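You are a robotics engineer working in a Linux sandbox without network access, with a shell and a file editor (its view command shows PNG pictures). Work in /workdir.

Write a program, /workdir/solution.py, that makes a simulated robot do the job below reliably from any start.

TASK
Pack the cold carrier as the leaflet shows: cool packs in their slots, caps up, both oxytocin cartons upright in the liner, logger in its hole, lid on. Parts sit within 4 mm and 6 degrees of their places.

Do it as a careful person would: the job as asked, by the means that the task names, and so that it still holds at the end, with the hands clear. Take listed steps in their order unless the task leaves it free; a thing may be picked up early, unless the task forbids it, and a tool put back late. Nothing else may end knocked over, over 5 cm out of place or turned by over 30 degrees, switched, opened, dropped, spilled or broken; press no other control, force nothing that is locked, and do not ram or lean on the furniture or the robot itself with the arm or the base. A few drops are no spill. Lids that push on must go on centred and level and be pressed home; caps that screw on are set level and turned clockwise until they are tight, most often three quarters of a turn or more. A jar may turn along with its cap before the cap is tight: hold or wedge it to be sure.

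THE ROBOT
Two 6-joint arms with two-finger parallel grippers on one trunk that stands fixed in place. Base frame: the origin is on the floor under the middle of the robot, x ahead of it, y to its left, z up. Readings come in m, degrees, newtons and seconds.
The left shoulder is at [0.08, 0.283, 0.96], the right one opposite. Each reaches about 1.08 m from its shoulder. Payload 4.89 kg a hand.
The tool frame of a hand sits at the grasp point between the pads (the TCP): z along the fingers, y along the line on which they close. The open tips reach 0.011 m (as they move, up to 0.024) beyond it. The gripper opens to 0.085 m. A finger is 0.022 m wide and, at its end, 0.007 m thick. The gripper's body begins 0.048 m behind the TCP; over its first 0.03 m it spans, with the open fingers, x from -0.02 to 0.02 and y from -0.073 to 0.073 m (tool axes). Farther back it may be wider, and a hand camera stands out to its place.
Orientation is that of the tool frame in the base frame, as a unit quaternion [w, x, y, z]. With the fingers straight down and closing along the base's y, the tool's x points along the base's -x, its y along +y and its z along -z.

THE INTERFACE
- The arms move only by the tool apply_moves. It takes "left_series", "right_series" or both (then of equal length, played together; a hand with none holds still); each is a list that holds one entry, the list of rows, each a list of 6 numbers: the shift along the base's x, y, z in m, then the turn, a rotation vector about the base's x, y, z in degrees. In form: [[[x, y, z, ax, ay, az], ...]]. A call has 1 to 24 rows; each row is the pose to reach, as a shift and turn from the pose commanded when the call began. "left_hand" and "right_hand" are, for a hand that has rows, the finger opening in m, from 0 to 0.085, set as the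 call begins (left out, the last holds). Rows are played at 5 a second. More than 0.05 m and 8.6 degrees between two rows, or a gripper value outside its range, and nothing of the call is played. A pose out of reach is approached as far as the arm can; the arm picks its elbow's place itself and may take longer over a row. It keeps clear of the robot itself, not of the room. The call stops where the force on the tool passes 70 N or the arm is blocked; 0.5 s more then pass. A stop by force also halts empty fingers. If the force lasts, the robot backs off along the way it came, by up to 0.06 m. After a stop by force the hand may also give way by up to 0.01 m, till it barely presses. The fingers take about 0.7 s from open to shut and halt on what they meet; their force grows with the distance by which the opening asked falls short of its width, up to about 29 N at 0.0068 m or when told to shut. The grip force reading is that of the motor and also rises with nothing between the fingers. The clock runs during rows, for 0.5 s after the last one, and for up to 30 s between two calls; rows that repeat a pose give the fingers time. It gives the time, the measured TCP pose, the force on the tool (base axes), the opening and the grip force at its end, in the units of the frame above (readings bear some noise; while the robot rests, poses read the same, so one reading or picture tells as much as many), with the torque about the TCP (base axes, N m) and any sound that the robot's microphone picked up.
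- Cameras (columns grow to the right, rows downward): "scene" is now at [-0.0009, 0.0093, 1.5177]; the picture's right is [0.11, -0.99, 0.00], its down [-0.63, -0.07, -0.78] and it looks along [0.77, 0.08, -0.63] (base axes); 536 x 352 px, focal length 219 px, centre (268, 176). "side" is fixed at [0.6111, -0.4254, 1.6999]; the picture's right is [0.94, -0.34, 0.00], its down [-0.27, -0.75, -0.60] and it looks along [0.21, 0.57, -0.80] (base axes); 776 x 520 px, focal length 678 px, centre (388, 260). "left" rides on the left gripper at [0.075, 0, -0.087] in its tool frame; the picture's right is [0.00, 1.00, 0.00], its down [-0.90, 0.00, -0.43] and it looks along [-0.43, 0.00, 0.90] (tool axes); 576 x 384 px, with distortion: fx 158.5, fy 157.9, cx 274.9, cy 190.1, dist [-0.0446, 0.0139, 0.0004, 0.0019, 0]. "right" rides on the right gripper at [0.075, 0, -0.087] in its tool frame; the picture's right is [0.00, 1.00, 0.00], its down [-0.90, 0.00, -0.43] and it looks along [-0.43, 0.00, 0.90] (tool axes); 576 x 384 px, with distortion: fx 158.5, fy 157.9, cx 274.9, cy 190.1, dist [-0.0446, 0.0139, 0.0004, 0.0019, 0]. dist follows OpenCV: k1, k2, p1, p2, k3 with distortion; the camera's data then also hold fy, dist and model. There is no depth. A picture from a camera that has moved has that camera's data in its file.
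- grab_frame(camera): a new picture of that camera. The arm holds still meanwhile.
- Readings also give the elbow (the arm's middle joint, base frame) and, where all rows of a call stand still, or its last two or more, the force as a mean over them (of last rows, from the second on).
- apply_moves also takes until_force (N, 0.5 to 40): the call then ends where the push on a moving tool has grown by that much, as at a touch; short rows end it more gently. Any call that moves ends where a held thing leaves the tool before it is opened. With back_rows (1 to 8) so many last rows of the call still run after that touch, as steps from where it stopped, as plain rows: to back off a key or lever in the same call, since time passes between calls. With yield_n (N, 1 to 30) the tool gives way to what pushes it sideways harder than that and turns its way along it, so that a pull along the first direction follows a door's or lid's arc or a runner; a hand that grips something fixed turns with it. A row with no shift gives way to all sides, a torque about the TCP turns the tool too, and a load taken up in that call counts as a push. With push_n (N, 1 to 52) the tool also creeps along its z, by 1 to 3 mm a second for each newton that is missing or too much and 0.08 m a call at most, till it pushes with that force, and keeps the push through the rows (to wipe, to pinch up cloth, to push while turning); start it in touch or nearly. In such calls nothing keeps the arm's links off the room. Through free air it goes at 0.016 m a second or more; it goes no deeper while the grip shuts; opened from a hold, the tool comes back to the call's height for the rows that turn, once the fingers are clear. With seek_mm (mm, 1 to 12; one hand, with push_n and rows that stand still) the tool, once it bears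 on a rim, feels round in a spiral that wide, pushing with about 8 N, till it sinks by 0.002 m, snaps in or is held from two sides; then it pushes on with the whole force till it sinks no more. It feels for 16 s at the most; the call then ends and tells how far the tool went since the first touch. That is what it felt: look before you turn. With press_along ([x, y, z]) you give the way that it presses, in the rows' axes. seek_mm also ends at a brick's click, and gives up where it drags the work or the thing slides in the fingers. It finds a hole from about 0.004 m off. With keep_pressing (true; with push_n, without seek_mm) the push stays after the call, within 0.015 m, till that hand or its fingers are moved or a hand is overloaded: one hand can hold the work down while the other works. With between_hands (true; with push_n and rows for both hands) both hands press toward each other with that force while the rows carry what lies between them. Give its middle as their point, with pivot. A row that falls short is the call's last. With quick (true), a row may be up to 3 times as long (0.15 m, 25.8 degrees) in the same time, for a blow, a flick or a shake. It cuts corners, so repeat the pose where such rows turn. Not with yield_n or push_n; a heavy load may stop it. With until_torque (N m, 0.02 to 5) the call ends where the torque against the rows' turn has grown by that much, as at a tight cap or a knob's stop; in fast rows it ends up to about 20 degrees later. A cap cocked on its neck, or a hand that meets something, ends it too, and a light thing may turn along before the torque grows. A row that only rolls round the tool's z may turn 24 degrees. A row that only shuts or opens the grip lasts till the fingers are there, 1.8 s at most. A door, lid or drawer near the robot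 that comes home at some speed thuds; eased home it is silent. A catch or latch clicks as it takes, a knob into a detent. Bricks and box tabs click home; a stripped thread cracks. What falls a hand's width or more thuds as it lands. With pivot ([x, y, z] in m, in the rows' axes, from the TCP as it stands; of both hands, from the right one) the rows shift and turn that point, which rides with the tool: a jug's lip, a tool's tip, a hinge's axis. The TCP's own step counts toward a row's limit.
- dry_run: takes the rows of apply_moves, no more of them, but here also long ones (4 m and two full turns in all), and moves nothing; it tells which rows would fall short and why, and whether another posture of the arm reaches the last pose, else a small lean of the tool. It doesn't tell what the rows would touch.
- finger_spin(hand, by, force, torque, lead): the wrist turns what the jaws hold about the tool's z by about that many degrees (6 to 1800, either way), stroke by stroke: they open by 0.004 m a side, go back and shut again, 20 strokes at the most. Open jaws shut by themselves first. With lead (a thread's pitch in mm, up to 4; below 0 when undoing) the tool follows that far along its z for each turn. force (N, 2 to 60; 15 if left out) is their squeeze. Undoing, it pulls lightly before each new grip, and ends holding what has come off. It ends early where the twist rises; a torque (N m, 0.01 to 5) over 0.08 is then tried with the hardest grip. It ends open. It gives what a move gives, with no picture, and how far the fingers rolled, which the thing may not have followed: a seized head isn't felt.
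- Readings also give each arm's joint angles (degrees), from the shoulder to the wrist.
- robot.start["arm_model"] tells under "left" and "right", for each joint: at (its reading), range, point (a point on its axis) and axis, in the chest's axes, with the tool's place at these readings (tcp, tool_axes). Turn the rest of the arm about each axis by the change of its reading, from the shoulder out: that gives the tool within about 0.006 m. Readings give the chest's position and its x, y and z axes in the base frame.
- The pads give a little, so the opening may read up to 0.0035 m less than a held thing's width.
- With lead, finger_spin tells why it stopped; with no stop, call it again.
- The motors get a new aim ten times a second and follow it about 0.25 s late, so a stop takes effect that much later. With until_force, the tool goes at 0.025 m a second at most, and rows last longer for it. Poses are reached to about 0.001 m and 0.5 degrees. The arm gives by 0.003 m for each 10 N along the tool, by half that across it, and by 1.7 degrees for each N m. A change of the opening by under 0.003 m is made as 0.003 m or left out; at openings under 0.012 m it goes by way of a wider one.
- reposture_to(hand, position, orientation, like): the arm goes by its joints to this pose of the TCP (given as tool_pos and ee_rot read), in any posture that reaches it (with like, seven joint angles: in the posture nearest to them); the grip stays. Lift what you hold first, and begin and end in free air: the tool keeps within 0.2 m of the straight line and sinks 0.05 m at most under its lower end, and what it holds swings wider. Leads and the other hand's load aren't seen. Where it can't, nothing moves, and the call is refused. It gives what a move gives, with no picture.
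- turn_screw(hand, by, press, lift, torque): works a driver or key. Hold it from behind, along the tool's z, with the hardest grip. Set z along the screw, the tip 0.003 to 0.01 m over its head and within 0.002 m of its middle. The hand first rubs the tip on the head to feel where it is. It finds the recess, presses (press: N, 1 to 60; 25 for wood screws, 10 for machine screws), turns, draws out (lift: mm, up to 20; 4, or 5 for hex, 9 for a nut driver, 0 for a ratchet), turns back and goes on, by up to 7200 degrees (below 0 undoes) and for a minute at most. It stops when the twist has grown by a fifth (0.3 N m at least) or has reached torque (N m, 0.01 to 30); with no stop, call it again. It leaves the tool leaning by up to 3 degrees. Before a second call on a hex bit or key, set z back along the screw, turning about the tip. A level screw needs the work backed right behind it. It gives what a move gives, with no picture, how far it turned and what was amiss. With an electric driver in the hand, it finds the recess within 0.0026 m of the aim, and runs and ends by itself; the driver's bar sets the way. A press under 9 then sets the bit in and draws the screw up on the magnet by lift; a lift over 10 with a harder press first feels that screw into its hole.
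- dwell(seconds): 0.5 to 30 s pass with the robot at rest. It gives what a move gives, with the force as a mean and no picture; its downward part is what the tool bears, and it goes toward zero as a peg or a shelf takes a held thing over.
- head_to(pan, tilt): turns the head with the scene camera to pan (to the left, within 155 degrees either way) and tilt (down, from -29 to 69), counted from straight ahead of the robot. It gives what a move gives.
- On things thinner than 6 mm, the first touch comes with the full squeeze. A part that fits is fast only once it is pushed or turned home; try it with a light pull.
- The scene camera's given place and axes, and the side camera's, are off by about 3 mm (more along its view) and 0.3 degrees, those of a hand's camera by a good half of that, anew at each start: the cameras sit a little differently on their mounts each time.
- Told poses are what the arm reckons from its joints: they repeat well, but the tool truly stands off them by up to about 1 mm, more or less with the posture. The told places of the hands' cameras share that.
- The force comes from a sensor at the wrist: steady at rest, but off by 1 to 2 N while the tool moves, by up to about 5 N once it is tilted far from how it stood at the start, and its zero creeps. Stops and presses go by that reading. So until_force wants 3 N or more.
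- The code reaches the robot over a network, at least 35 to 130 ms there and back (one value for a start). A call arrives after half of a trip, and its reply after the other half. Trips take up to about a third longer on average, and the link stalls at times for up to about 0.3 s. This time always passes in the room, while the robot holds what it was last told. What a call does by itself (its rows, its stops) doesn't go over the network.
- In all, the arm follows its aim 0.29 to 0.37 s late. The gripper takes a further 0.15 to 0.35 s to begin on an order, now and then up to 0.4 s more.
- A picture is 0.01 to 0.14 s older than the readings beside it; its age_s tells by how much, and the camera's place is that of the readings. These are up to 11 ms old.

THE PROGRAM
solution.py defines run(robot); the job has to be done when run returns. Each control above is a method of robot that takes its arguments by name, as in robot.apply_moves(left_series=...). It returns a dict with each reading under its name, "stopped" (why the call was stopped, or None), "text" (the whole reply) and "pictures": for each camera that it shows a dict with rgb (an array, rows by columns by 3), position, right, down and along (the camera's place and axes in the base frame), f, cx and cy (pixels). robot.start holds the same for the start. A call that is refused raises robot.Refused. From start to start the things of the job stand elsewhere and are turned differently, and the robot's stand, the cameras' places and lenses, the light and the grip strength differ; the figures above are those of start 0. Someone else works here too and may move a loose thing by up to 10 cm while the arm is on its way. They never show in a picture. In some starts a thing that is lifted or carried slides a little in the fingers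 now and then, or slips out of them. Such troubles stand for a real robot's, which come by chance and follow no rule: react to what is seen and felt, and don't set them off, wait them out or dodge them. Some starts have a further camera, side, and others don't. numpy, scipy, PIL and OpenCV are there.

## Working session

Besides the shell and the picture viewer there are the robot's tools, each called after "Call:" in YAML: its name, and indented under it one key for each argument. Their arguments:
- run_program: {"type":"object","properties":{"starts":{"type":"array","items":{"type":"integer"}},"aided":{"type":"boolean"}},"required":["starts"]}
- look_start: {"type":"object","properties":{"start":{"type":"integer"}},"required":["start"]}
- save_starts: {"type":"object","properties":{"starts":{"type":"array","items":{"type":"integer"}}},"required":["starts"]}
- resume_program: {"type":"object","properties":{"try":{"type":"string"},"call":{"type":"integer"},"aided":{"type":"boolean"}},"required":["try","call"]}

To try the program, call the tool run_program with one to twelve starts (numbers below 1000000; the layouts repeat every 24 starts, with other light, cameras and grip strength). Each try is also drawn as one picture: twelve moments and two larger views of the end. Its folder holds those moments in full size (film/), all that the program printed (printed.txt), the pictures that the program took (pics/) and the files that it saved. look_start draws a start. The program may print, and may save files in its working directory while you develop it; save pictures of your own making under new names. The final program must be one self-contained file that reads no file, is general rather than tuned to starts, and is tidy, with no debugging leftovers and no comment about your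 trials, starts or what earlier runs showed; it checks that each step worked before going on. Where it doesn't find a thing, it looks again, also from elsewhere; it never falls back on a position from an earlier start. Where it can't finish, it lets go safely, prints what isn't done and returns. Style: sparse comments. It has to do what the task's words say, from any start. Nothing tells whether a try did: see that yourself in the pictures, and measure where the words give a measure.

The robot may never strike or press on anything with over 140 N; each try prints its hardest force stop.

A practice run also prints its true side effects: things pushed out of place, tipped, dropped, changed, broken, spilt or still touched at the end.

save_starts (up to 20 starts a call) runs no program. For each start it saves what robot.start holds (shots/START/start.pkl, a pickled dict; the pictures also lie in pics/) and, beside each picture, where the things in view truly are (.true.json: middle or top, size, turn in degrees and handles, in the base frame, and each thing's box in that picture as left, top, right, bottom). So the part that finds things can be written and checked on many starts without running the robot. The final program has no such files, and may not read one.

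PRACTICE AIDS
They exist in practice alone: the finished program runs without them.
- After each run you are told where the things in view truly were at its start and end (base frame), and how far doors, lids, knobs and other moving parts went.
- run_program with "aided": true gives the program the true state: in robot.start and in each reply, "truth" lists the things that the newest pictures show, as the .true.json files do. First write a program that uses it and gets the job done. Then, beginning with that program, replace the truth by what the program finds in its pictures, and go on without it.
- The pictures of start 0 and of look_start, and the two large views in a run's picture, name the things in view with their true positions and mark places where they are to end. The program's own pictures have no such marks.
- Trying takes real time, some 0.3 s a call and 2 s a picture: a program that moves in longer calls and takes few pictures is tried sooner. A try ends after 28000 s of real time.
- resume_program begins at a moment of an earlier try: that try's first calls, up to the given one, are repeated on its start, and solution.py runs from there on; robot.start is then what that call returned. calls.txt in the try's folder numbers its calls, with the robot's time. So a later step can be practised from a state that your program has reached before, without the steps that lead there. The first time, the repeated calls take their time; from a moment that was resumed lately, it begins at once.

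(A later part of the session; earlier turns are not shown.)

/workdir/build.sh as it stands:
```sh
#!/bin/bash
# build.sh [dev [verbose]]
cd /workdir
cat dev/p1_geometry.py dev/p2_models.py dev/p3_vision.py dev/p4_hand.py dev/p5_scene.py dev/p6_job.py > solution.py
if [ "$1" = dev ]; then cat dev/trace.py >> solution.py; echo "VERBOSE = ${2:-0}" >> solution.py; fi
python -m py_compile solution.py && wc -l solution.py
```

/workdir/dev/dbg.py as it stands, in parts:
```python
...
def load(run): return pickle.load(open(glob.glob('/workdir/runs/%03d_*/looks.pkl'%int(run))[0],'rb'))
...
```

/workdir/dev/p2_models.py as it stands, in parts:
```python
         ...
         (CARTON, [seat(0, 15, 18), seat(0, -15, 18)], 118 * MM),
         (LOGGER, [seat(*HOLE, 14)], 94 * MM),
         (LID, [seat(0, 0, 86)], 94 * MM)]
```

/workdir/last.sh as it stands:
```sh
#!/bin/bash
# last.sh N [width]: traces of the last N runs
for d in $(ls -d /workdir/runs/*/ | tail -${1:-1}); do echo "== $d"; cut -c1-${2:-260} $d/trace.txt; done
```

```bash
cd /workdir && ./last.sh 1 200 | grep -v "measure.*d 0.1" | tail -60
```

```text
  129 #65 release cool pack [  0.  -46.5  19.6]
  132 #68 inspect cool pack 0.9 [  0.1 -47.3  14.9] fill 0.95 sup 0.94 n 32 err [-1.   0.2  0.4] yaw -0.5 tilt 0.2/0
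  135 #70   measure cool pack d 0.20 fill 0.96 sup 0.70 n 32 err [-0.5 -0.4 -0.5] yaw 0.6 tilt 0.0/0
  144 #75 fetched cool pack ('left', 'cost 0.8 w 64.0/82 tilt -0', array([ 0.,  0., 94.]))
  148 #77   held fill 0.94 sup 0.90 n 64 loose [-0.6  0.2  1.1] [-0.3  0.2  0.2] took [-0.2  0.3  0.3] 2 err [-0.1 -1.1 -1.5] yaw -0.2 tilt 0.3/0
  152 #80   held fill 0.95 sup 0.97 n 69 loose [-0.5  0.2  1. ] [-0.2  0.3 -0.1] took [-0.2  0.1  0.3] 2 err [-0.1 -1.  -1.5] yaw 0.5 tilt 0.3/0
  158 #82 release cool pack [46.8 -0.2 18.5]
  162 #85   measure carrier d 0.20 fill 0.95 sup 0.93 n 298 err [-0.4 -0.9  0.1] yaw 0.0 tilt 0.1/0
  162 #85 inspect cool pack -0.5 [46.9 -0.5 13.5] fill 0.95 sup 0.93 n 298 err [-0.  -0.5 -0.5] yaw 1.8 tilt 0.1/0
  175 #92 fetched cool pack ('left', 'cost 1.2 w 64.0/82 tilt 5', array([ 0. ,  0.7, 93.9]))
  178 #94   held fill 0.94 sup 0.63 n 47 loose [ 0.7  0.  -1.1] [-0.  -0.   0.1] took [ 0.3 -0.1 -0.2] 2 err [-0.5 -0.7 -0.7] yaw -0.2 tilt 0.2/1
  180 #96   held fill 0.95 sup 0.65 n 49 loose [ 0.3  0.  -0.6] [ 0.  -0.1  0.2] took [ 0.1 -0.  -0.1] 2 err [ 0.  -0.8 -1. ] yaw -0.2 tilt 0.2/1
  184 #99   held fill 0.96 sup 0.78 n 60 loose [-0.6 -0.2  2. ] [0.1 0.8 0.3] took [-0.1 -0.1  0.3] 2 err [-0.3 -1.  -1. ] yaw 0.3 tilt 0.5/1
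  185 #101   held fill 0.96 sup 0.76 n 56 loose [-0.7 -0.2  2.2] [0.1 1.  0.1] took [ 0.  -0.2  0.2] 2 err [-0.1 -1.4 -1.7] yaw 0.1 tilt 0.3/0
  191 #103 release cool pack [-46.7   0.2  19.8]
  195 #106 inspect cool pack -0.5 [-46.5  -0.2  13.5] fill 0.94 sup 0.95 n 152 err [-1.2 -0.1 -0.6] yaw -1.5 tilt 0.3/0
  200 #108   measure liner d 0.22 fill 0.92 sup 0.65 n 60 err [ 0.5  0.3 -2.5] yaw 1.1 tilt 0.0/0
  210 #113 fetched liner ('left', 'cost 6.5 w 66.4/84 tilt -0', array([ 0. , 19.2, 93.3]))
  213 #115   held fill 0.97 sup 0.96 n 72 loose [ 0.6 -0.5  0. ] [-0.   1.1  0.9] took [ 0.4 -0.5  0.2] 2 err [ 0.  -1.4 -2.6] yaw 0.2 tilt 0.3/0
  214 #117   held fill 0.98 sup 0.99 n 74 loose [ 0.2 -0.1 -0.1] [0.1 0.6 0.4] took [0. 0. 0.] 2 err [-0.6 -0.7 -1.7] yaw -0.1 tilt 0.1/1
  218 #120   held fill 0.97 sup 1.00 n 54 loose [ 1.1 -0.2 -0.4] [ 0.2  1.4 -0.1] took [ 0.3 -0.2 -0. ] 2 err [-0.6 -0.7 -2.5] yaw 0.5 tilt 0.5/1
  224 #122 release liner [ 0.7  0.5 38.2]
  224 #123    TRUE MOVE liner cup [0.738, 0.085, 0.934] [0.738, 0.085, 0.907] 0
  227 #125 inspect liner -0.8 [ 0.  -0.1 13.2] fill 0.98 sup 0.98 n 58 err [-0.3 -1.  -0.4] yaw -0.6 tilt 0.2/0
  245 #133 fetched carton ('right', 'cost 3.0 w 55.6/75 tilt 10', array([-0. , -1.7, 99.7]))
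  249 #135   held fill 0.93 sup 0.86 n 54 loose [ 0.1 -0.4  0.5] [ 0.2  0.2 -0.3] took [ 0.3 -0.6  0.1] 2 err [ 1.2  0.  -1.7] yaw 0.8 tilt 0.3/0
  252 #138   held fill 0.93 sup 0.89 n 56 loose [-0.2  0.2  0.1] [-0.1 -0.  -0.2] took [-0.1  0.2  0.1] 2 err [ 2.   0.9 -1.9] yaw 0.4 tilt 0.2/0
  256 #140    STOP right stopped in row 6 (right hand): the force on the tool changed by as much as was asked; the commanded pose now lies on the row's line, as far along as t F [0.2, -1.2, 1.5] w 0.0
  260 #144   held fill 0.94 sup 0.89 n 57 loose [0.2 0.1 0. ] [ 0.   0.2 -0.1] took [ 0.3  0.  -0.1] 2 err [ 2.2  0.  -1.7] yaw -0.0 tilt 0.5/0
  264 #146    STOP right stopped in row 6 (right hand): the force on the tool changed by as much as was asked; the commanded pose now lies on the row's line, as far along as t F [0.2, -0.7, 1.0] w 0.0
  268 #150   held fill 0.93 sup 0.91 n 58 loose [-0.1  0.2  0.1] [-0.1  0.  -0. ] took [-0.   0.1  0.1] 2 err [ 1.9 -0.2 -2.2] yaw 0.1 tilt 0.1/0
  272 #152    STOP right stopped in row 6 (right hand): the force on the tool changed by as much as was asked; the commanded pose now lies on the row's line, as far along as t F [0.5, -0.4, 0.9] w 0.0
  276 #156   held fill 0.93 sup 0.89 n 57 loose [-0.   0.2 -0. ] [-0.1 -0.  -0.1] took [-0.   0.1  0. ] 2 err [ 2.5  0.4 -2.4] yaw 0.1 tilt 0.0/0
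  282 #158 release carton [  0.4 -14.   35.5]
  286 #161 inspect carton -1.0 [  0.2 -16.4  17. ] fill 0.95 sup 0.98 n 166 err [-0.6  1.  -0.9] yaw -0.0 tilt 0.4/0
  289 #163   measure carton d 0.20 fill 0.93 sup 0.72 n 39 err [ 0.5  0.  -1.1] yaw 0.2 tilt 0.0/0
  289 #163   measure lid d 0.29 fill 0.85 sup 0.82 n 68 err [0.3 0.2 0.2] yaw 0.1 tilt 0.0/0
  289 #163   measure logger d 0.34 fill 0.92 sup 0.88 n 14 err [-0.6  0.   0.2] yaw -0.1 tilt 0.0/0
  299 #168 fetched carton ('right', 'cost 3.2 w 56.1/75 tilt 15', array([-0. , -2.5, 99.3]))
  302 #170   held fill 0.92 sup 0.84 n 56 loose [-0.4  0.   0.6] [ 0.1  0.1 -0.1] took [-0.3  0.1  0.2] 2 err [ 2.   0.7 -2. ] yaw 1.0 tilt 0.3/1
  305 #173   held fill 0.92 sup 0.85 n 56 loose [-0.1 -0.3  0.5] [0.2 0.2 0.1] took [-0.1 -0.2  0.1] 2 err [ 2.4  0.6 -2.1] yaw 1.1 tilt 0.3/0
  311 #175 release carton [ 1.2 13.4 41.9]
  315 #178 inspect carton -3.2 [ 0.1 13.2 14.8] fill 0.97 sup 0.75 n 197 err [ 1.1  0.2 -2.8] yaw 0.6 tilt 0.6/0
  325 #181   measure logger d 0.20 fill 0.78 sup 0.93 n 26 err [-0.3  0.5  0.2] yaw -0.1 tilt 0.0/0
  337 #187 fetched logger ('left', 'cost 6.2 w 18.1/36 tilt 25', array([-6.8, -3.9, 93.8]))
  340 #189   held fill 0.93 sup 1.00 n 34 loose [-0.9  0.8  2.8] [-0.5  1.1  0.2] took [-0.9  0.8  2.8] 1 err [ 1.5  1.6 -2. ] yaw 0.3 tilt 1.0/0
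  341 #191   held fill 0.93 sup 1.00 n 35 loose [-0.1 -0.1  0.2] [-0.  -0.   0.1] took [-0.1 -0.1  0.1] 2 err [ 2.2  2.  -1.8] yaw 0.3 tilt 0.5/1
  345 #194   held fill 0.94 sup 0.91 n 31 loose [-0.2  0.1  0.3] [-0.1 -0.   0.1] took [-0.1  0.1  0.1] 2 err [ 2.   1.3 -2.7] yaw -0.2 tilt 0.0/1
  351 #196 release logger [ 48.4 -47.   38.1]
  351 #197    TRUE MOVE temperature logger [0.694, 0.031, 0.932] [0.695, 0.031, 0.926] 0
  355 #199 inspect logger 21.1 [ 49.1 -48.2  35.1] fill 0.96 sup 0.90 n 155 err [-0.  -0.2  0.3] yaw -0.0 tilt 0.0/0
  364 #202    STOP right stopped in row 7 (right hand): the force on the tool changed by as much as was asked; the commanded pose now lies on the row's line, as far along as t F [0.3, 0.0, 1.1] w 0.0 
  369 #205 pressed
  369 #206 inspect logger 20.5 [ 49.  -48.3  34.5] fill 0.95 sup 0.84 n 151 err [ 0.   0.1 -0.1] yaw 0.1 tilt 0.1/0
  369 #206 fetched logger None
  369 #206 fetched logger None
  369 #206 fetched logger None
  369 #206 fetched logger None
  369 #206 fetched logger None
  369 #206 end
```

View /workdir/runs/011_start0/film.png

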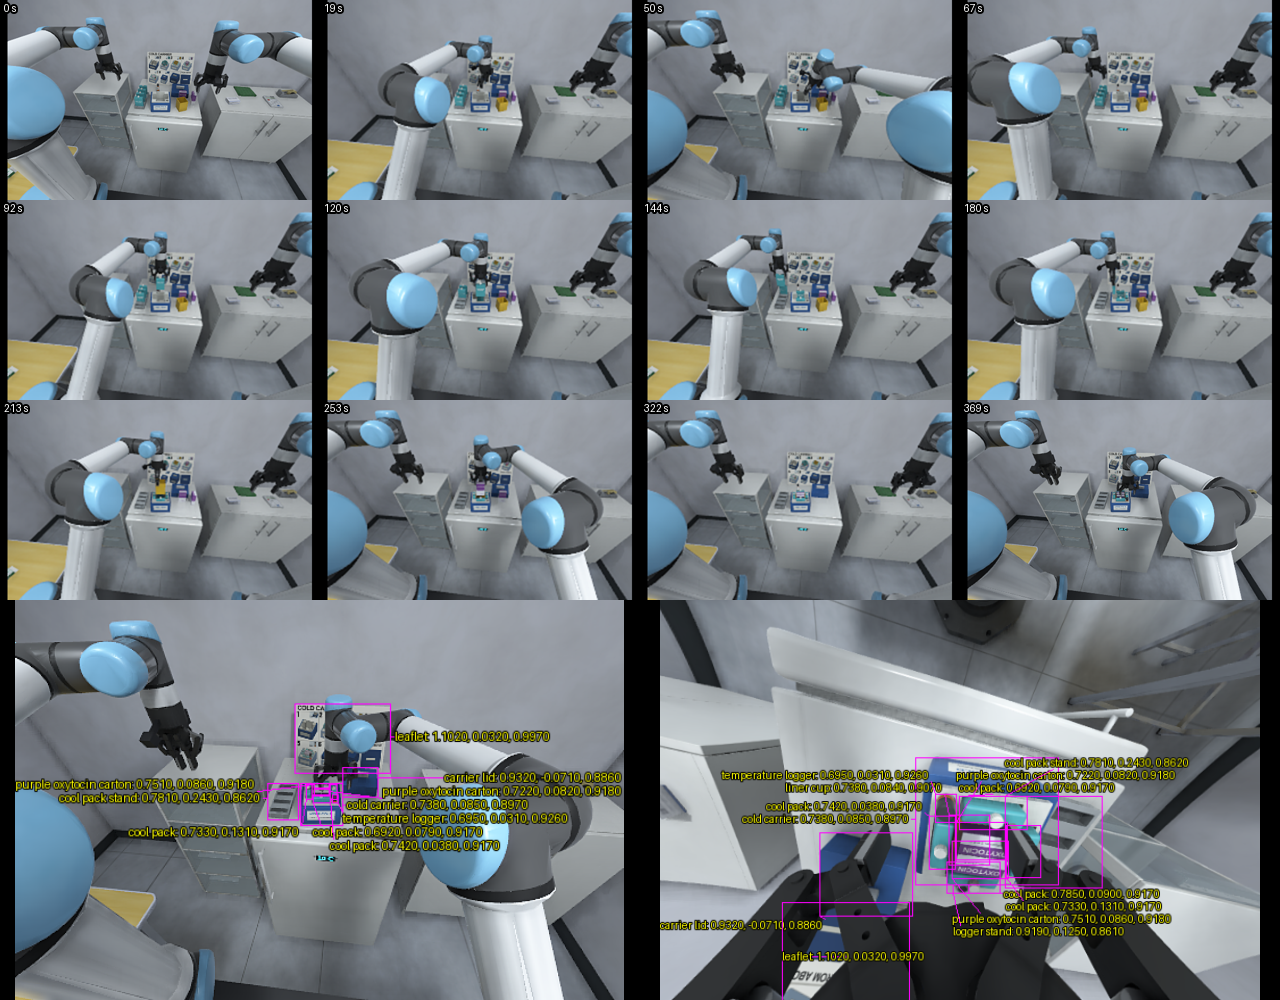

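```bash
cd /workdir && ls runs/011_start0 runs/011_start0/film; python - <<'E'
import json,glob
f=sorted(glob.glob('shots/0/**/*.true.json',recursive=True))[0]
d=json.load(open(f)); print(f, type(d))
print(json.dumps(d)[:2500])
E
```

```text
runs/011_start0:
calls.txt
film
film.png
looks.pkl
pics
printed.txt
solution.py
trace.txt

runs/011_start0/film:
00_0s.png
01_19s.png
02_50s.png
03_67s.png
04_92s.png
05_120s.png
06_144s.png
07_180s.png
08_213s.png
09_253s.png
10_322s.png
11_369s.png
shots/0/pics/000_left.true.json <class 'dict'>
{"time_s": 0.0, "things": [{"name": "cold carrier", "centre": [0.738, 0.085, 0.897], "size": [0.148, 0.148, 0.094], "yaw": -84.0, "tilt": 0, "foot_top_z": [0.85, 0.944], "box": [110, 167, 206, 239]}, {"name": "cool pack", "centre": [0.703, 0.244, 0.907], "size": [0.064, 0.02, 0.106], "yaw": -90.0, "tilt": 0, "foot_top_z": [0.854, 0.96], "box": [202, 182, 240, 206]}, {"name": "cool pack", "centre": [0.755, 0.243, 0.907], "size": [0.064, 0.02, 0.106], "yaw": -90.0, "tilt": 0, "foot_top_z": [0.854, 0.96], "box": [210, 200, 242, 226]}, {"name": "cool pack", "centre": [0.807, 0.243, 0.907], "size": [0.064, 0.02, 0.106], "yaw": -90.0, "tilt": 0, "foot_top_z": [0.854, 0.96], "box": [216, 217, 244, 244]}, {"name": "cool pack", "centre": [0.859, 0.243, 0.907], "size": [0.064, 0.02, 0.106], "yaw": -90.0, "tilt": 0, "foot_top_z": [0.854, 0.96], "box": [214, 231, 245, 259]}, {"name": "liner cup", "centre": [0.723, -0.078, 0.893], "size": [0.066, 0.066, 0.086], "yaw": -67.0, "tilt": 0, "foot_top_z": [0.85, 0.936], "box": [61, 176, 121, 221]}, {"name": "purple oxytocin carton", "centre": [0.797, -0.17, 0.9], "size": [0.057, 0.028, 0.1], "yaw": 2.0, "tilt": 0, "foot_top_z": [0.85, 0.95], "box": [41, 211, 108, 245]}, {"name": "purple oxytocin carton", "centre":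 [0.815, -0.085, 0.9], "size": [0.057, 0.028, 0.1], "yaw": -87.0, "tilt": 0, "foot_top_z": [0.85, 0.95], "box": [81, 213, 132, 245]}, {"name": "temperature logger", "centre": [0.919, 0.125, 0.896], "size": [0.018, 0.018, 0.084], "yaw": -118.0, "tilt": 0, "foot_top_z": [0.854, 0.938]}, {"name": "carrier lid", "centre": [0.932, -0.071, 0.886], "size": [0.148, 0.148, 0.072], "yaw": -92.0, "tilt": 0, "foot_top_z": [0.85, 0.922], "box": [105, 228, 169, 266]}, {"name": "cool pack stand", "centre": [0.781, 0.243, 0.862], "size": [0.08, 0.2, 0.024], "yaw": -90.0, "tilt": 0, "foot_top_z": [0.85, 0.874], "box": [210, 175, 249, 240]}]}
```

```bash
cd /workdir && ls -la view | head -40; cat leaf.py | head -40
```

```text
total 7380
drwxr-xr-x 2 agent agent    4096 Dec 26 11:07 .
drwxr-xr-x 9 agent agent    4096 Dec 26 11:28 ..
-rw-r--r-- 1 agent agent 3213962 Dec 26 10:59 a.png
-rw-r--r-- 1 agent agent 1257996 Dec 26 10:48 b.png
-rw-r--r-- 1 agent agent 2766253 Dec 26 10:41 leaf.png
-rw-r--r-- 1 agent agent  301585 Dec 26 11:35 m.png
import cv2, numpy as np, pickle
def cam(s,c='side'):
    return pickle.load(open(f'shots/{s}/start.pkl','rb'))['pictures'][c]
def ray(p,u,v):
    d=p['along']+p['right']*(u-p['cx'])/p['f']+p['down']*(v-p['cy'])/p['f']; return d/np.linalg.norm(d)
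def tri(obs):
    A=np.zeros((3,3));b=np.zeros(3)
    for p,u,v in obs:
        d=ray(p,u,v);M=np.eye(3)-np.outer(d,d);A+=M;b+=M@p['position']
    X=np.linalg.solve(A,b); return X,[np.round(proj(p,X)-[u,v],1) for p,u,v in obs]
def proj(p,X):
    d=X-p['position']; return np.stack([d@p['right'],d@p['down']],-1)/(d@p['along'])[...,None]*p['f']+[p['cx'],p['cy']]
c0,c3,c4,c6,c10,c8=[cam(s) for s in (0,3,4,6,10,8)]
TL=tri([(c0,565.5,33.8),(c3,1,219),(c4,550,20),(c6,1,230)]);print(TL)
TR=tri([(c4,753,180),(c3,236,30),(c6,202,33),(c10,752,262)]);print(TR)
BL=tri([(c0,489.5,196),(c3,128,380),(c6,131,383)]);print(BL)
BR=tri([(c0,631,410),(c4,627,371),(c10,615,394)]);print(BR)
TL,TR,BL,BR=TL[0],TR[0],BL[0],BR[0]
W,H=1600,1280
dst=np.float32([[0,0],[W,0],[0,H],[W,H]])
ims=[]
for s in range(24):
    p=cam(s); src=np.float32(proj(p,np.array([TL,TR,BL,BR])))
    M=cv2.getPerspectiveTransform(src,dst)
    ims.append(cv2.warpPerspective(p['rgb'][...,::-1].copy(),M,(W,H),flags=cv2.INTER_CUBIC))
ref=cv2.GaussianBlur(cv2.cvtColor(ims[12],cv2.COLOR_BGR2GRAY),(0,0),3).astype(np.float32)
acc=[]
for s,im in enumerate(ims):
    g=cv2.cvtColor(im,cv2.COLOR_BGR2GRAY).astype(np.float32); Mh=np.eye(3,dtype=np.float32)
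    try:
        for sc in (8,4,2):
            S=np.diag([1/sc,1/sc,1]).astype(np.float32)
            cc,m=cv2.findTransformECC(cv2.resize(ref,None,fx=1/sc,fy=1/sc,interpolation=cv2.INTER_AREA),cv2.resize(g,None,fx=1/sc,fy=1/sc,interpolation=cv2.INTER_AREA),(S@Mh@np.linalg.inv(S)).astype(np.float32),cv2.MOTION_HOMOGRAPHY,(3,50,1e-5))
            Mh=np.linalg.inv(S)@m@S
    except Exception as e: print(s,'fail'); continue
    print(s,round(cc,3),np.round(Mh[:2,2],1))
    if cc>0.93: acc.append(cv2.warpPerspective(im,Mh,(W,H),flags=cv2.INTER_CUBIC|cv2.WARP_INVERSE_MAP))
m=np.mean(acc,0).astype(np.float32); m=m+1.5*(m-cv2.GaussianBlur(m,(0,0),4))
cv2.imwrite('view/leaf.png',np.clip(m*1.2,0,255).astype(np.uint8))
```

View /workdir/view/leaf.png

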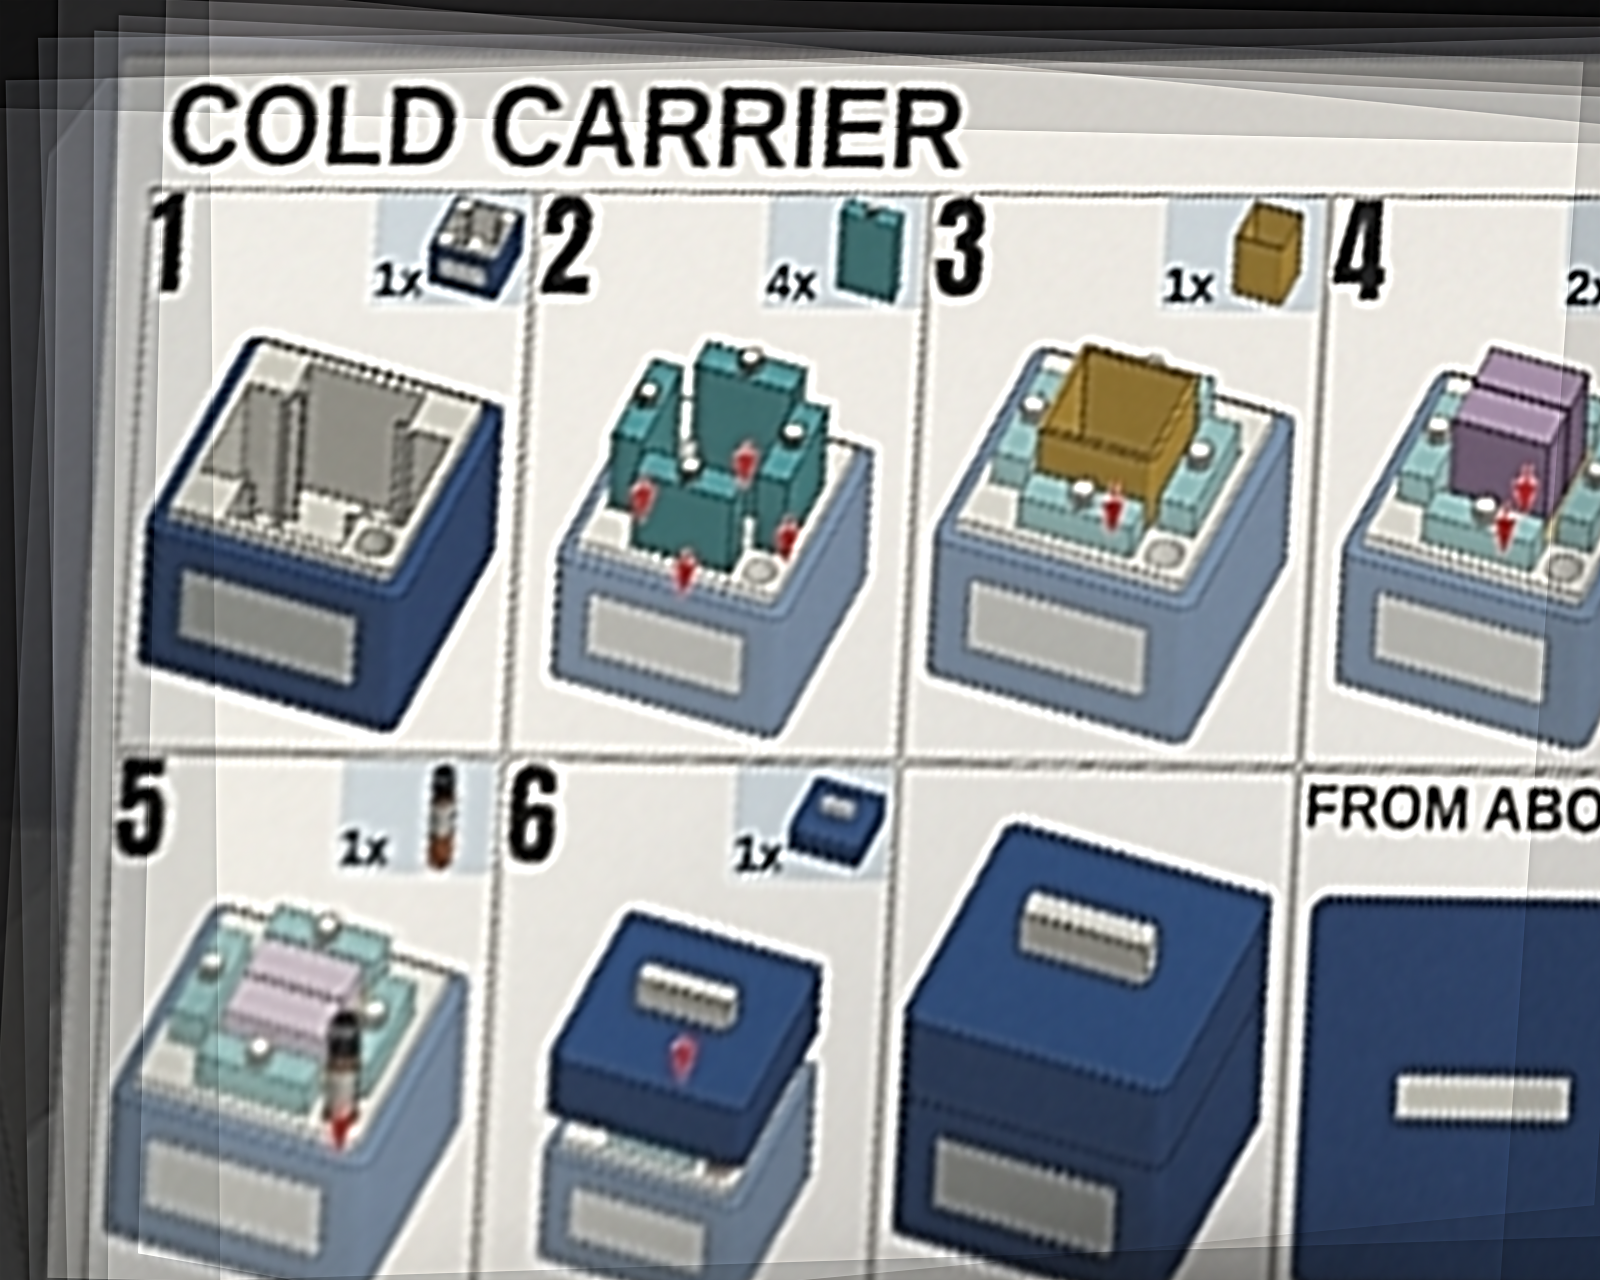

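```bash
cd /workdir && sed -i 's/seat(\*HOLE, 14)/seat(*HOLE, 34)/' dev/p2_models.py && ./build.sh dev 1
```

```text
1439 solution.py
```

Call:
run_program:
  starts: [0,1,2,3]
  aided: true

```text
start 0: the program ran to its end; ended at 482 s after 238 calls; force stops 0; side effects: none; picture: runs/012_start0/film.png
truly, at the start (base frame, m): cold carrier middle [0.738, 0.085, 0.897], turned -84.0 degrees; cool pack middle [0.703, 0.244, 0.907], turned -90.0 degrees; cool pack middle [0.755, 0.243, 0.907], turned -90.0 degrees; cool pack middle [0.807, 0.243, 0.907], turned -90.0 degrees; cool pack middle [0.859, 0.243, 0.907], turned -90.0 degrees; liner cup middle [0.723, -0.078, 0.893], turned -67.0 degrees; purple oxytocin carton middle [0.797, -0.17, 0.9], turned 2.0 degrees; purple oxytocin carton middle [0.815, -0.085, 0.9], turned -87.0 degrees; temperature logger middle [0.919, 0.125, 0.896], turned -118.0 degrees; carrier lid middle [0.932, -0.071, 0.886], turned -92.0 degrees; cool pack stand middle [0.781, 0.243, 0.862], turned -90.0 degrees
truly, at the end (base frame, m): cold carrier middle [0.738, 0.087, 0.897], turned -83.0 degrees; cool pack middle [0.784, 0.092, 0.917], turned -83.0 degrees; cool pack middle [0.691, 0.081, 0.917], turned -83.0 degrees; cool pack middle [0.743, 0.041, 0.917], turned -173.0 degrees; cool pack middle [0.731, 0.134, 0.917], turned -173.0 degrees; liner cup middle [0.737, 0.086, 0.907], turned -83.0 degrees; purple oxytocin carton middle [0.721, 0.084, 0.918], turned -83.0 degrees; purple oxytocin carton middle [0.75, 0.087, 0.918], turned -81.0 degrees; temperature logger middle [0.695, 0.032, 0.926], turned -34.0 degrees; carrier lid middle [0.932, -0.071, 0.886], turned -92.0 degrees; cool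 pack stand middle [0.781, 0.243, 0.862], turned -90.0 degrees; logger stand middle [0.919, 0.125, 0.861], turned -118.0 degrees; leaflet middle [1.102, 0.032, 0.997], turned -89.0 degrees
again: no grip
again: no grip
again: no grip
again: no grip
again: no grip
Not done: a logger wouldn't go in

start 1: the program ran to its end; ended at 383 s after 213 calls; force stops 0; side effects: none; picture: runs/012_start1/film.png
truly, at the start (base frame, m): cold carrier middle [0.758, 0.058, 0.897], turned -84.0 degrees; cool pack middle [0.713, 0.252, 0.907], turned -102.0 degrees; cool pack middle [0.764, 0.241, 0.907], turned -102.0 degrees; cool pack middle [0.815, 0.23, 0.907], turned -102.0 degrees; cool pack middle [0.866, 0.219, 0.907], turned -102.0 degrees; liner cup middle [0.712, -0.087, 0.893], turned -100.0 degrees; purple oxytocin carton middle [0.699, -0.192, 0.9], turned 3.0 degrees; purple oxytocin carton middle [0.788, -0.101, 0.9], turned -79.0 degrees; temperature logger middle [0.951, 0.152, 0.896], turned -72.0 degrees; carrier lid middle [0.932, -0.079, 0.886], turned -88.0 degrees; cool pack stand middle [0.789, 0.236, 0.862], turned -102.0 degrees
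truly, at the end (base frame, m): cold carrier middle [0.756, 0.058, 0.897], turned -84.0 degrees; cool pack middle [0.709, 0.053, 0.917], turned -84.0 degrees; cool pack middle [0.751, 0.105, 0.917], turned -174.0 degrees; cool pack middle [0.802, 0.063, 0.917], turned -83.0 degrees; cool pack middle [0.762, 0.011, 0.917], turned -175.0 degrees; liner cup middle [0.756, 0.058, 0.907], turned -174.0 degrees; purple oxytocin carton middle [0.74, 0.056, 0.918], turned -84.0 degrees; purple oxytocin carton middle [0.769, 0.058, 0.918], turned -84.0 degrees; temperature logger middle [0.714, 0.004, 0.926], turned -26.0 degrees; carrier lid middle [0.757, 0.058, 0.972], turned -84.0 degrees

start 2: the program ran to its end; ended at 368 s after 211 calls; force stops 0; side effects: none; picture: runs/012_start2/film.png
truly, at the start (base frame, m): cold carrier middle [0.748, 0.095, 0.897], turned -74.0 degrees; cool pack middle [0.688, 0.245, 0.907], turned -84.0 degrees; cool pack middle [0.74, 0.25, 0.907], turned -84.0 degrees; cool pack middle [0.791, 0.256, 0.907], turned -84.0 degrees; cool pack middle [0.843, 0.261, 0.907], turned -84.0 degrees; liner cup middle [0.716, -0.06, 0.893], turned -101.0 degrees; purple oxytocin carton middle [0.781, -0.167, 0.9], turned 16.0 degrees; purple oxytocin carton middle [0.804, -0.091, 0.9], turned -101.0 degrees; temperature logger middle [0.938, 0.118, 0.896], turned -110.0 degrees; carrier lid middle [0.936, -0.008, 0.886], turned -96.0 degrees; cool pack stand middle [0.766, 0.253, 0.862], turned -84.0 degrees
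truly, at the end (base frame, m): cold carrier middle [0.748, 0.095, 0.897], turned -74.0 degrees; cool pack middle [0.794, 0.107, 0.917], turned -74.0 degrees; cool pack middle [0.703, 0.081, 0.917], turned -74.0 degrees; cool pack middle [0.761, 0.05, 0.917], turned -164.0 degrees; cool pack middle [0.735, 0.14, 0.917], turned -164.0 degrees; liner cup middle [0.747, 0.095, 0.907], turned -74.0 degrees; purple oxytocin carton middle [0.732, 0.091, 0.918], turned -74.0 degrees; purple oxytocin carton middle [0.76, 0.099, 0.918], turned -75.0 degrees; temperature logger middle [0.715, 0.035, 0.926], turned -33.0 degrees; carrier lid middle [0.748, 0.095, 0.972], turned -75.0 degrees; cool pack stand middle [0.766, 0.253, 0.862], turned -84.0 degrees

start 3: the program ran to its end; ended at 477 s after 230 calls; force stops 0; side effects: cc logger is still touched; picture: runs/012_start3/film.png
truly, at the start (base frame, m): cold carrier middle [0.76, 0.054, 0.897], turned -98.0 degrees; cool pack middle [0.801, 0.239, 0.907], turned -81.0 degrees; cool pack middle [0.852, 0.247, 0.907], turned -81.0 degrees; cool pack middle [0.904, 0.255, 0.907], turned -81.0 degrees; cool pack middle [0.955, 0.263, 0.907], turned -81.0 degrees; liner cup middle [0.725, -0.089, 0.893], turned -85.0 degrees; purple oxytocin carton middle [0.729, -0.189, 0.9], turned -10.0 degrees; purple oxytocin carton middle [0.809, -0.148, 0.9], turned -76.0 degrees; temperature logger middle [0.887, 0.152, 0.896], turned -90.0 degrees; carrier lid middle [0.937, -0.049, 0.886], turned -91.0 degrees
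truly, at the end (base frame, m): cold carrier middle [0.76, 0.054, 0.897], turned -98.0 degrees; cool pack middle [0.713, 0.059, 0.917], turned -98.0 degrees; cool pack middle [0.754, 0.007, 0.917], turned 172.0 degrees; cool pack middle [0.806, 0.047, 0.917], turned -97.0 degrees; cool pack middle [0.766, 0.1, 0.917], turned 172.0 degrees; liner cup middle [0.759, 0.054, 0.907], turned 172.0 degrees; purple oxytocin carton middle [0.743, 0.054, 0.918], turned -98.0 degrees; purple oxytocin carton middle [0.773, 0.052, 0.918], turned -98.0 degrees; temperature logger middle [0.704, 0.013, 0.992], turned -79.0 degrees; carrier lid middle [0.937, -0.049, 0.886], turned -91.0 degrees; logger stand middle [0.887, 0.152, 0.861], turned -90.0 degrees; cool pack stand middle [0.878, 0.251, 0.862], turned -81.0 degrees; leaflet middle [1.1, 0.037, 0.997], turned -93.0 degrees
again: the logger doesn't come to rest over its seat
Not done: still holding
```

```bash
cd /workdir && for s in 0 3; do echo == $s; grep -n "" runs/012_start$s/trace.txt | sed -n '/fetched logger/,$p' | cut -c1-190 | sed 's/stopped in row.*as far along as t//' | head -40; done; for s in 1 2; do echo == $s; sed -n '/fetched lid/,$p' runs/012_start$s/trace.txt | cut -c1-300| sed 's/stopped in row.*as far along as t//'; done; grep -c STOP runs/012*/trace.txt
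```

```text
== 0
93:  434 #218 fetched logger ('left', 'cost 3.0 w 17.6/36 tilt 20', array([-2.6,  4.4, 87.6]))
94:  437 #220   held fill 0.95 sup 0.94 n 29 loose [-0.3  0.4  1. ] [-0.3  0.9  0.1] took [-0.2  0.4 -0.1] 2 err [-0.3  1.1 -0.6] yaw 0.0 tilt 0.5/1
95:  437 #220   measure carrier d 0.29 fill 0.95 sup 0.65 n 96 err [-1.1 -0.6  1.1] yaw 0.0 tilt 0.2/0
96:  441 #223   held fill 0.96 sup 0.97 n 31 loose [-0.4 -0.2  1.7] [0.  0.8 0. ] took [ 0.1 -0.2  0.1] 2 err [-0.1  0.7 -0.5] yaw 0.0 tilt 0.0/0
97:  446 #225 release logger [ 48.8 -48.3  46.9]
98:  446 #226    TRUE MOVE temperature logger [0.695, 0.032, 0.939] [0.695, 0.032, 0.926] 0
99:  450 #228 inspect logger 4.7 [ 50.  -49.1  38.7] fill 0.98 sup 0.81 n 136 err [-0.6 -1.6  4.4] yaw -0.2 tilt 0.2/0
100:  463 #233 pressed
101:  463 #234 inspect logger 5.5 [ 49.3 -49.2  39.5] fill 0.96 sup 0.90 n 140 err [-0.1  0.3  5.1] yaw 0.3 tilt 0.3/0
102:  472 #236   measure logger d 0.18 fill 0.86 sup 0.72 n 21 err [-7.9 -4.1  4.3] yaw -0.3 tilt 12.5/0
103:  482 #238   measure logger d 0.17 fill 0.95 sup 0.93 n 27 err [-4.1 -1.8  0.7] yaw -0.3 tilt 9.7/0
104:  482 #238 fetched logger None
105:  482 #238 fetched logger None
106:  482 #238 fetched logger None
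107:  482 #238 fetched logger None
108:  482 #238 fetched logger None
109:  482 #238 end
== 3
86:  463 #216 fetched logger ('left', 'cost 2.7 w 17.6/36 tilt 15', array([-3.5,  0. , 85.2]))
87:  465 #218   held fill 0.96 sup 1.00 n 28 loose [-2.  -0.1  1.7] [ 0.  -1.8 -0. ] took [-2.  -0.1  1.7] 1 err [ 0.8  0.9 -0.3] yaw -0.3 tilt 1.9/1
88:  467 #220   held fill 0.95 sup 1.00 n 28 loose [-0. -0. -0.] [ 0.1 -0.  -0. ] took [-0. -0. -0.] 2 err [ 0.8  0.6 -0.6] yaw 0.4 tilt 0.3/0
89:  471 #223   held fill 0.92 sup 0.93 n 28 loose [ 5.   0.1 -2.1] [-0.1  3.6  0. ] took [ 5.   0.1 -2.1] 1 err [-1.7 -0.4  0.5] yaw 0.2 tilt 3.5/0
90:  472 #225   held fill 0.96 sup 0.96 n 27 loose [-4.6 -0.1  2. ] [ 0.1 -3.3 -0. ] took [-4.6 -0.1  2. ] 1 err [ 0.3  0.1 -0.2] yaw -0.2 tilt 3.1/3
91:  474 #227   held fill 0.92 sup 0.93 n 28 loose [ 4.8 -0.3 -1.9] [ 0.1  3.5 -0. ] took [ 4.8 -0.3 -1.9] 1 err [-1.4 -0.1  0.4] yaw 0.3 tilt 3.3/0
92:  475 #229   held fill 0.96 sup 0.96 n 27 loose [-5.   0.2  2. ] [-0.1 -3.6  0. ] took [-5.   0.2  2. ] 1 err [ 0.9  0.9 -0.3] yaw -0.1 tilt 3.5/3
93:  477 #230 end
== 1
  350 #193 fetched lid ('right', 'cost 1.4 w 70.0/85 tilt 30', array([ 0. ,  3.1, 66.9]))
  353 #195   held fill 0.89 sup 0.91 n 204 loose [-0.   0.3  0. ] [0.1 0.3 0.3] took [-0.   0.3  0. ] 2 err [0.3 1.2 0.2] yaw 0.5 tilt 0.3/0
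  354 #197   held fill 0.89 sup 0.90 n 200 loose [ 0.1 -0.   0. ] [-0.   0.1 -0. ] took [ 0.1 -0.   0. ] 2 err [-0.5  0.9  0.2] yaw -0.2 tilt 0.3/1
  354 #197   measure carrier d 0.22 fill 0.96 sup 0.63 n 103 err [ 0.   0.4 -0.7] yaw 0.5 tilt 0.1/0
  358 #200   held fill 0.89 sup 0.58 n 129 loose [-0.5 -0.1 -0.4] [ 0.  -0.3  0.1] took [-0.4 -0.1 -0.4] 2 err [0.4 0.2 0.2] yaw 0.5 tilt 0.6/1
  358 #200   measure carrier d 0.19 fill 0.92 sup 0.88 n 91 err [ 0.   0.3 -1.1] yaw 0.6 tilt 0.1/0
  362 #202    STOP right  F [-1.0, -1.0, 0.9] w 0.07 z 1.0031 
  363 #203 release lid [ 0.2  0.4 87.6]
  366 #206   measure carrier d 0.21 fill 0.86 sup 0.72 n 60 err [ 0.1  0.4 -1.1] yaw 0.5 tilt 0.1/0
  366 #206 inspect lid 1.9 [ 0.1  0.4 87.9] fill 0.86 sup 0.72 n 60 err [-0.4  0.4  0.8] yaw 0.4 tilt 0.1/0
  380 #211 pressed
  380 #212   measure carrier d 0.24 fill 0.00 sup 0.00 n 0 BAD err [0.1 0.4 0.3] yaw 0.5 tilt 0.0/0
  380 #212 inspect lid 1.7 [ 1.2  0.4 87.7] fill 0.91 sup 0.98 n 186 err [-0.4 -0.7  0.7] yaw 0.1 tilt 0.1/0
  383 #213 end
== 2
  340 #192 fetched lid ('left', 'cost 2.5 w 70.0/85 tilt 30', array([ 0. ,  3.1, 66.9]))
  343 #194   held fill 0.89 sup 0.88 n 196 loose [0.  0.2 0.2] [-0.2  0.5 -0.1] took [-0.   0.2  0.1] 2 err [ 0.3  0.7 -0.6] yaw 0.1 tilt 0.6/0
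  344 #196   held fill 0.89 sup 0.78 n 174 loose [0.1 0.  0.2] [-0.2  0.1 -0. ] took [0.1 0.  0.2] 2 err [-0.1  0.5 -0.3] yaw 0.0 tilt 0.2/1
  348 #199   held fill 0.89 sup 0.55 n 123 loose [-0.3 -0.  -0.4] [-0.  -0.2  0.1] took [-0.3 -0.  -0.3] 2 err [ 0.2 -0.1  0.3] yaw 0.6 tilt 0.4/1
  348 #199   measure carrier d 0.19 fill 0.97 sup 1.00 n 104 err [-0.2  0.2 -1.7] yaw -0.1 tilt 0.2/0
  352 #201    STOP left h F [0.4, -1.0, -0.3] w 0.07 z 1.0026 
  353 #202 release lid [-0.6  0.1 87.3]
  356 #205 inspect lid 1.4 [-0.3  0.  87.4] fill 0.89 sup 0.87 n 71 err [-0.1  0.7 -0.3] yaw 0.5 tilt 0.5/0
  365 #209 pressed
  365 #210   measure carrier d 0.25 fill 0.00 sup 0.00 n 0 BAD err [-0.4  0.3  0.4] yaw -0.1 tilt 0.0/0
  365 #210 inspect lid 1.3 [-0.2  0.3 87.3] fill 0.92 sup 0.96 n 184 err [-0.   0.5 -0.4] yaw 0.4 tilt 0.2/0
  368 #211 end
runs/012_start0/trace.txt:2
runs/012_start1/trace.txt:1
runs/012_start2/trace.txt:2
runs/012_start3/trace.txt:0
```

```bash
cd /workdir; ls -la --time-style=full-iso runs/012_start*/solution.py runs/012_start*/film.png | cut -c25-; du -sh runs; df -h . | tail -1; cat > note.sh <<'E'
#!/bin/bash
# note.sh RUNPREFIX: noteworthy lines
for d in /workdir/runs/$1*/; do echo "== $(basename $d)"; grep -E "STOP|TROUBLE|regain|sought|BAD|TRUE MOVE|None|pressed|False|Traceback|Error|NOTE" $d/trace.txt | sed 's/stopped in row.*as far along as t//; s/stopped in row.*the force on the tool changed[^F]*//' | cut -c1-${2:-200} | uniq -f2; done
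E
chmod +x note.sh; ./note.sh 012
```

```text
 1468201 1970-01-01 00:00:00.000000000 +0000 runs/012_start0/film.png
   70167 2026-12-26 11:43:49.296327380 +0000 runs/012_start0/solution.py
 1434755 1970-01-01 00:00:00.000000000 +0000 runs/012_start1/film.png
   70167 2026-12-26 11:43:44.507287544 +0000 runs/012_start1/solution.py
 1388003 1970-01-01 00:00:00.000000000 +0000 runs/012_start2/film.png
   70167 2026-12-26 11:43:46.919022299 +0000 runs/012_start2/solution.py
 1385733 1970-01-01 00:00:00.000000000 +0000 runs/012_start3/film.png
   70167 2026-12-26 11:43:46.447489592 +0000 runs/012_start3/solution.py
667M	runs
/dev/vda        252G  2.2G   80G   3% /
== 012_start0
  196 #106 inspect cool pack None [-44.5   0.3  18.3] fill 0.96 sup 0.96 n 156 err [-0.6 -2.   4.7] yaw -0.3 tilt 0.1/0
  204 #111   regain cool pack False 12.0s [0.732, 0.131, 0.922] err [-0.6 -2.   4.7] yaw -0.3 tilt 0.1/0 ['0.70/0.31', '0.77/0.28', '0.74/0.27', '0.79/0.25']
  232 #121   regain cool pack True 30.6s [0.733, 0.132, 0.916] err [-0.4 -1.3 -1.4] yaw -0.2 tilt 0.9/0 ['0.93/0.83', '0.92/0.69', '0.95/0.33', '1.00/0.32']
  232 #121 sought cool pack
  291 #141    STOP left h F [0.3, -0.9, 0.4] w 0.0199 z 0.9698 
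  302 #147   measure liner d 0.21 fill 0.88 sup 0.44 n 44 BAD err [ 0.9 -0.1 -2.5] yaw 0.0 tilt 0.0/0
  302 #147   regain liner True 0.1s [0.728, -0.08, 0.887] err [ 4.9 -1.6 -6.4] yaw 0.1 tilt 4.7/0 ['0.90/0.66', '0.87/0.48', '0.89/0.43', '0.70/0.12']
  340 #166    TRUE MOVE liner cup [0.737, 0.087, 0.935] [0.738, 0.086, 0.907] 0
  371 #184    STOP right  F [0.4, -0.8, 1.0] w 0.0561 z 1.0494 
  446 #226    TRUE MOVE temperature logger [0.695, 0.032, 0.939] [0.695, 0.032, 0.926] 0
  463 #233 pressed
  482 #238 fetched logger None
== 012_start1
  222 #121    TRUE MOVE liner cup [0.757, 0.058, 0.934] [0.757, 0.058, 0.907] 0
  328 #183    TRUE MOVE temperature logger [0.712, 0.003, 0.939] [0.714, 0.004, 0.926] 0
  362 #202    STOP right  F [-1.0, -1.0, 0.9] w 0.07 z 1.0031 
  380 #211 pressed
  380 #212   measure carrier d 0.24 fill 0.00 sup 0.00 n 0 BAD err [0.1 0.4 0.3] yaw 0.5 tilt 0.0/0
== 012_start2
  222 #126    TRUE MOVE liner cup [0.748, 0.096, 0.934] [0.748, 0.095, 0.907] 0
  322 #181    STOP left h F [1.8, -1.3, -2.5] w 0.0175 z 0.9855 
  323 #183    TRUE MOVE temperature logger [0.714, 0.034, 0.942] [0.715, 0.035, 0.926] 0
  352 #201    STOP left h F [0.4, -1.0, -0.3] w 0.07 z 1.0026 
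  365 #209 pressed
  365 #210   measure carrier d 0.25 fill 0.00 sup 0.00 n 0 BAD err [-0.4  0.3  0.4] yaw -0.1 tilt 0.0/0
== 012_start3
  197 #106 inspect cool pack None [-47.1  -0.1  20.5] fill 0.96 sup 0.88 n 167 err [ 0.7 -0.4  6.4] yaw 0.6 tilt 0.2/0
  206 #111   regain cool pack False 12.3s [0.766, 0.101, 0.923] err [ 0.7 -0.4  6.4] yaw 0.6 tilt 0.2/0 ['0.78/0.28', '0.79/0.27', '0.80/0.27', '0.67/0.30']
  234 #121   regain cool pack False 33.3s [0.766, 0.101, 0.923] err [ 0.7 -0.4  6.4] yaw 0.6 tilt 0.2/0 ['0.85/0.29', '0.85/0.27', '0.77/0.24', '0.77/0.20']
  278 #130   regain cool pack True 49.9s [0.764, 0.102, 0.917] err [-1.2  0.6 -0.4] yaw -0.4 tilt 1.1/0 ['0.93/0.64', '0.96/0.61', '0.96/0.61', '0.92/0.60']
  278 #130 sought cool pack
  320 #136   measure cool pack d 0.16 fill 0.95 sup 0.40 n 17 BAD err [ 0.2 -0.3 -0. ] yaw 0.6 tilt 1.1/0
  371 #166    TRUE MOVE liner cup [0.76, 0.054, 0.933] [0.76, 0.054, 0.907] 0
  416 #190   measure logger d 0.40 fill 0.86 sup 0.85 n 11 BAD err [1.6 0.5 0.6] yaw 0.1 tilt 0.0/0
  416 #190   regain logger True 0.2s [0.889, 0.152, 0.897] err [1.6 0.3 0.6] yaw -0.4 tilt 0.0/0 ['0.88/0.87', '0.87/0.87', '0.87/0.82', '0.88/0.81']
```

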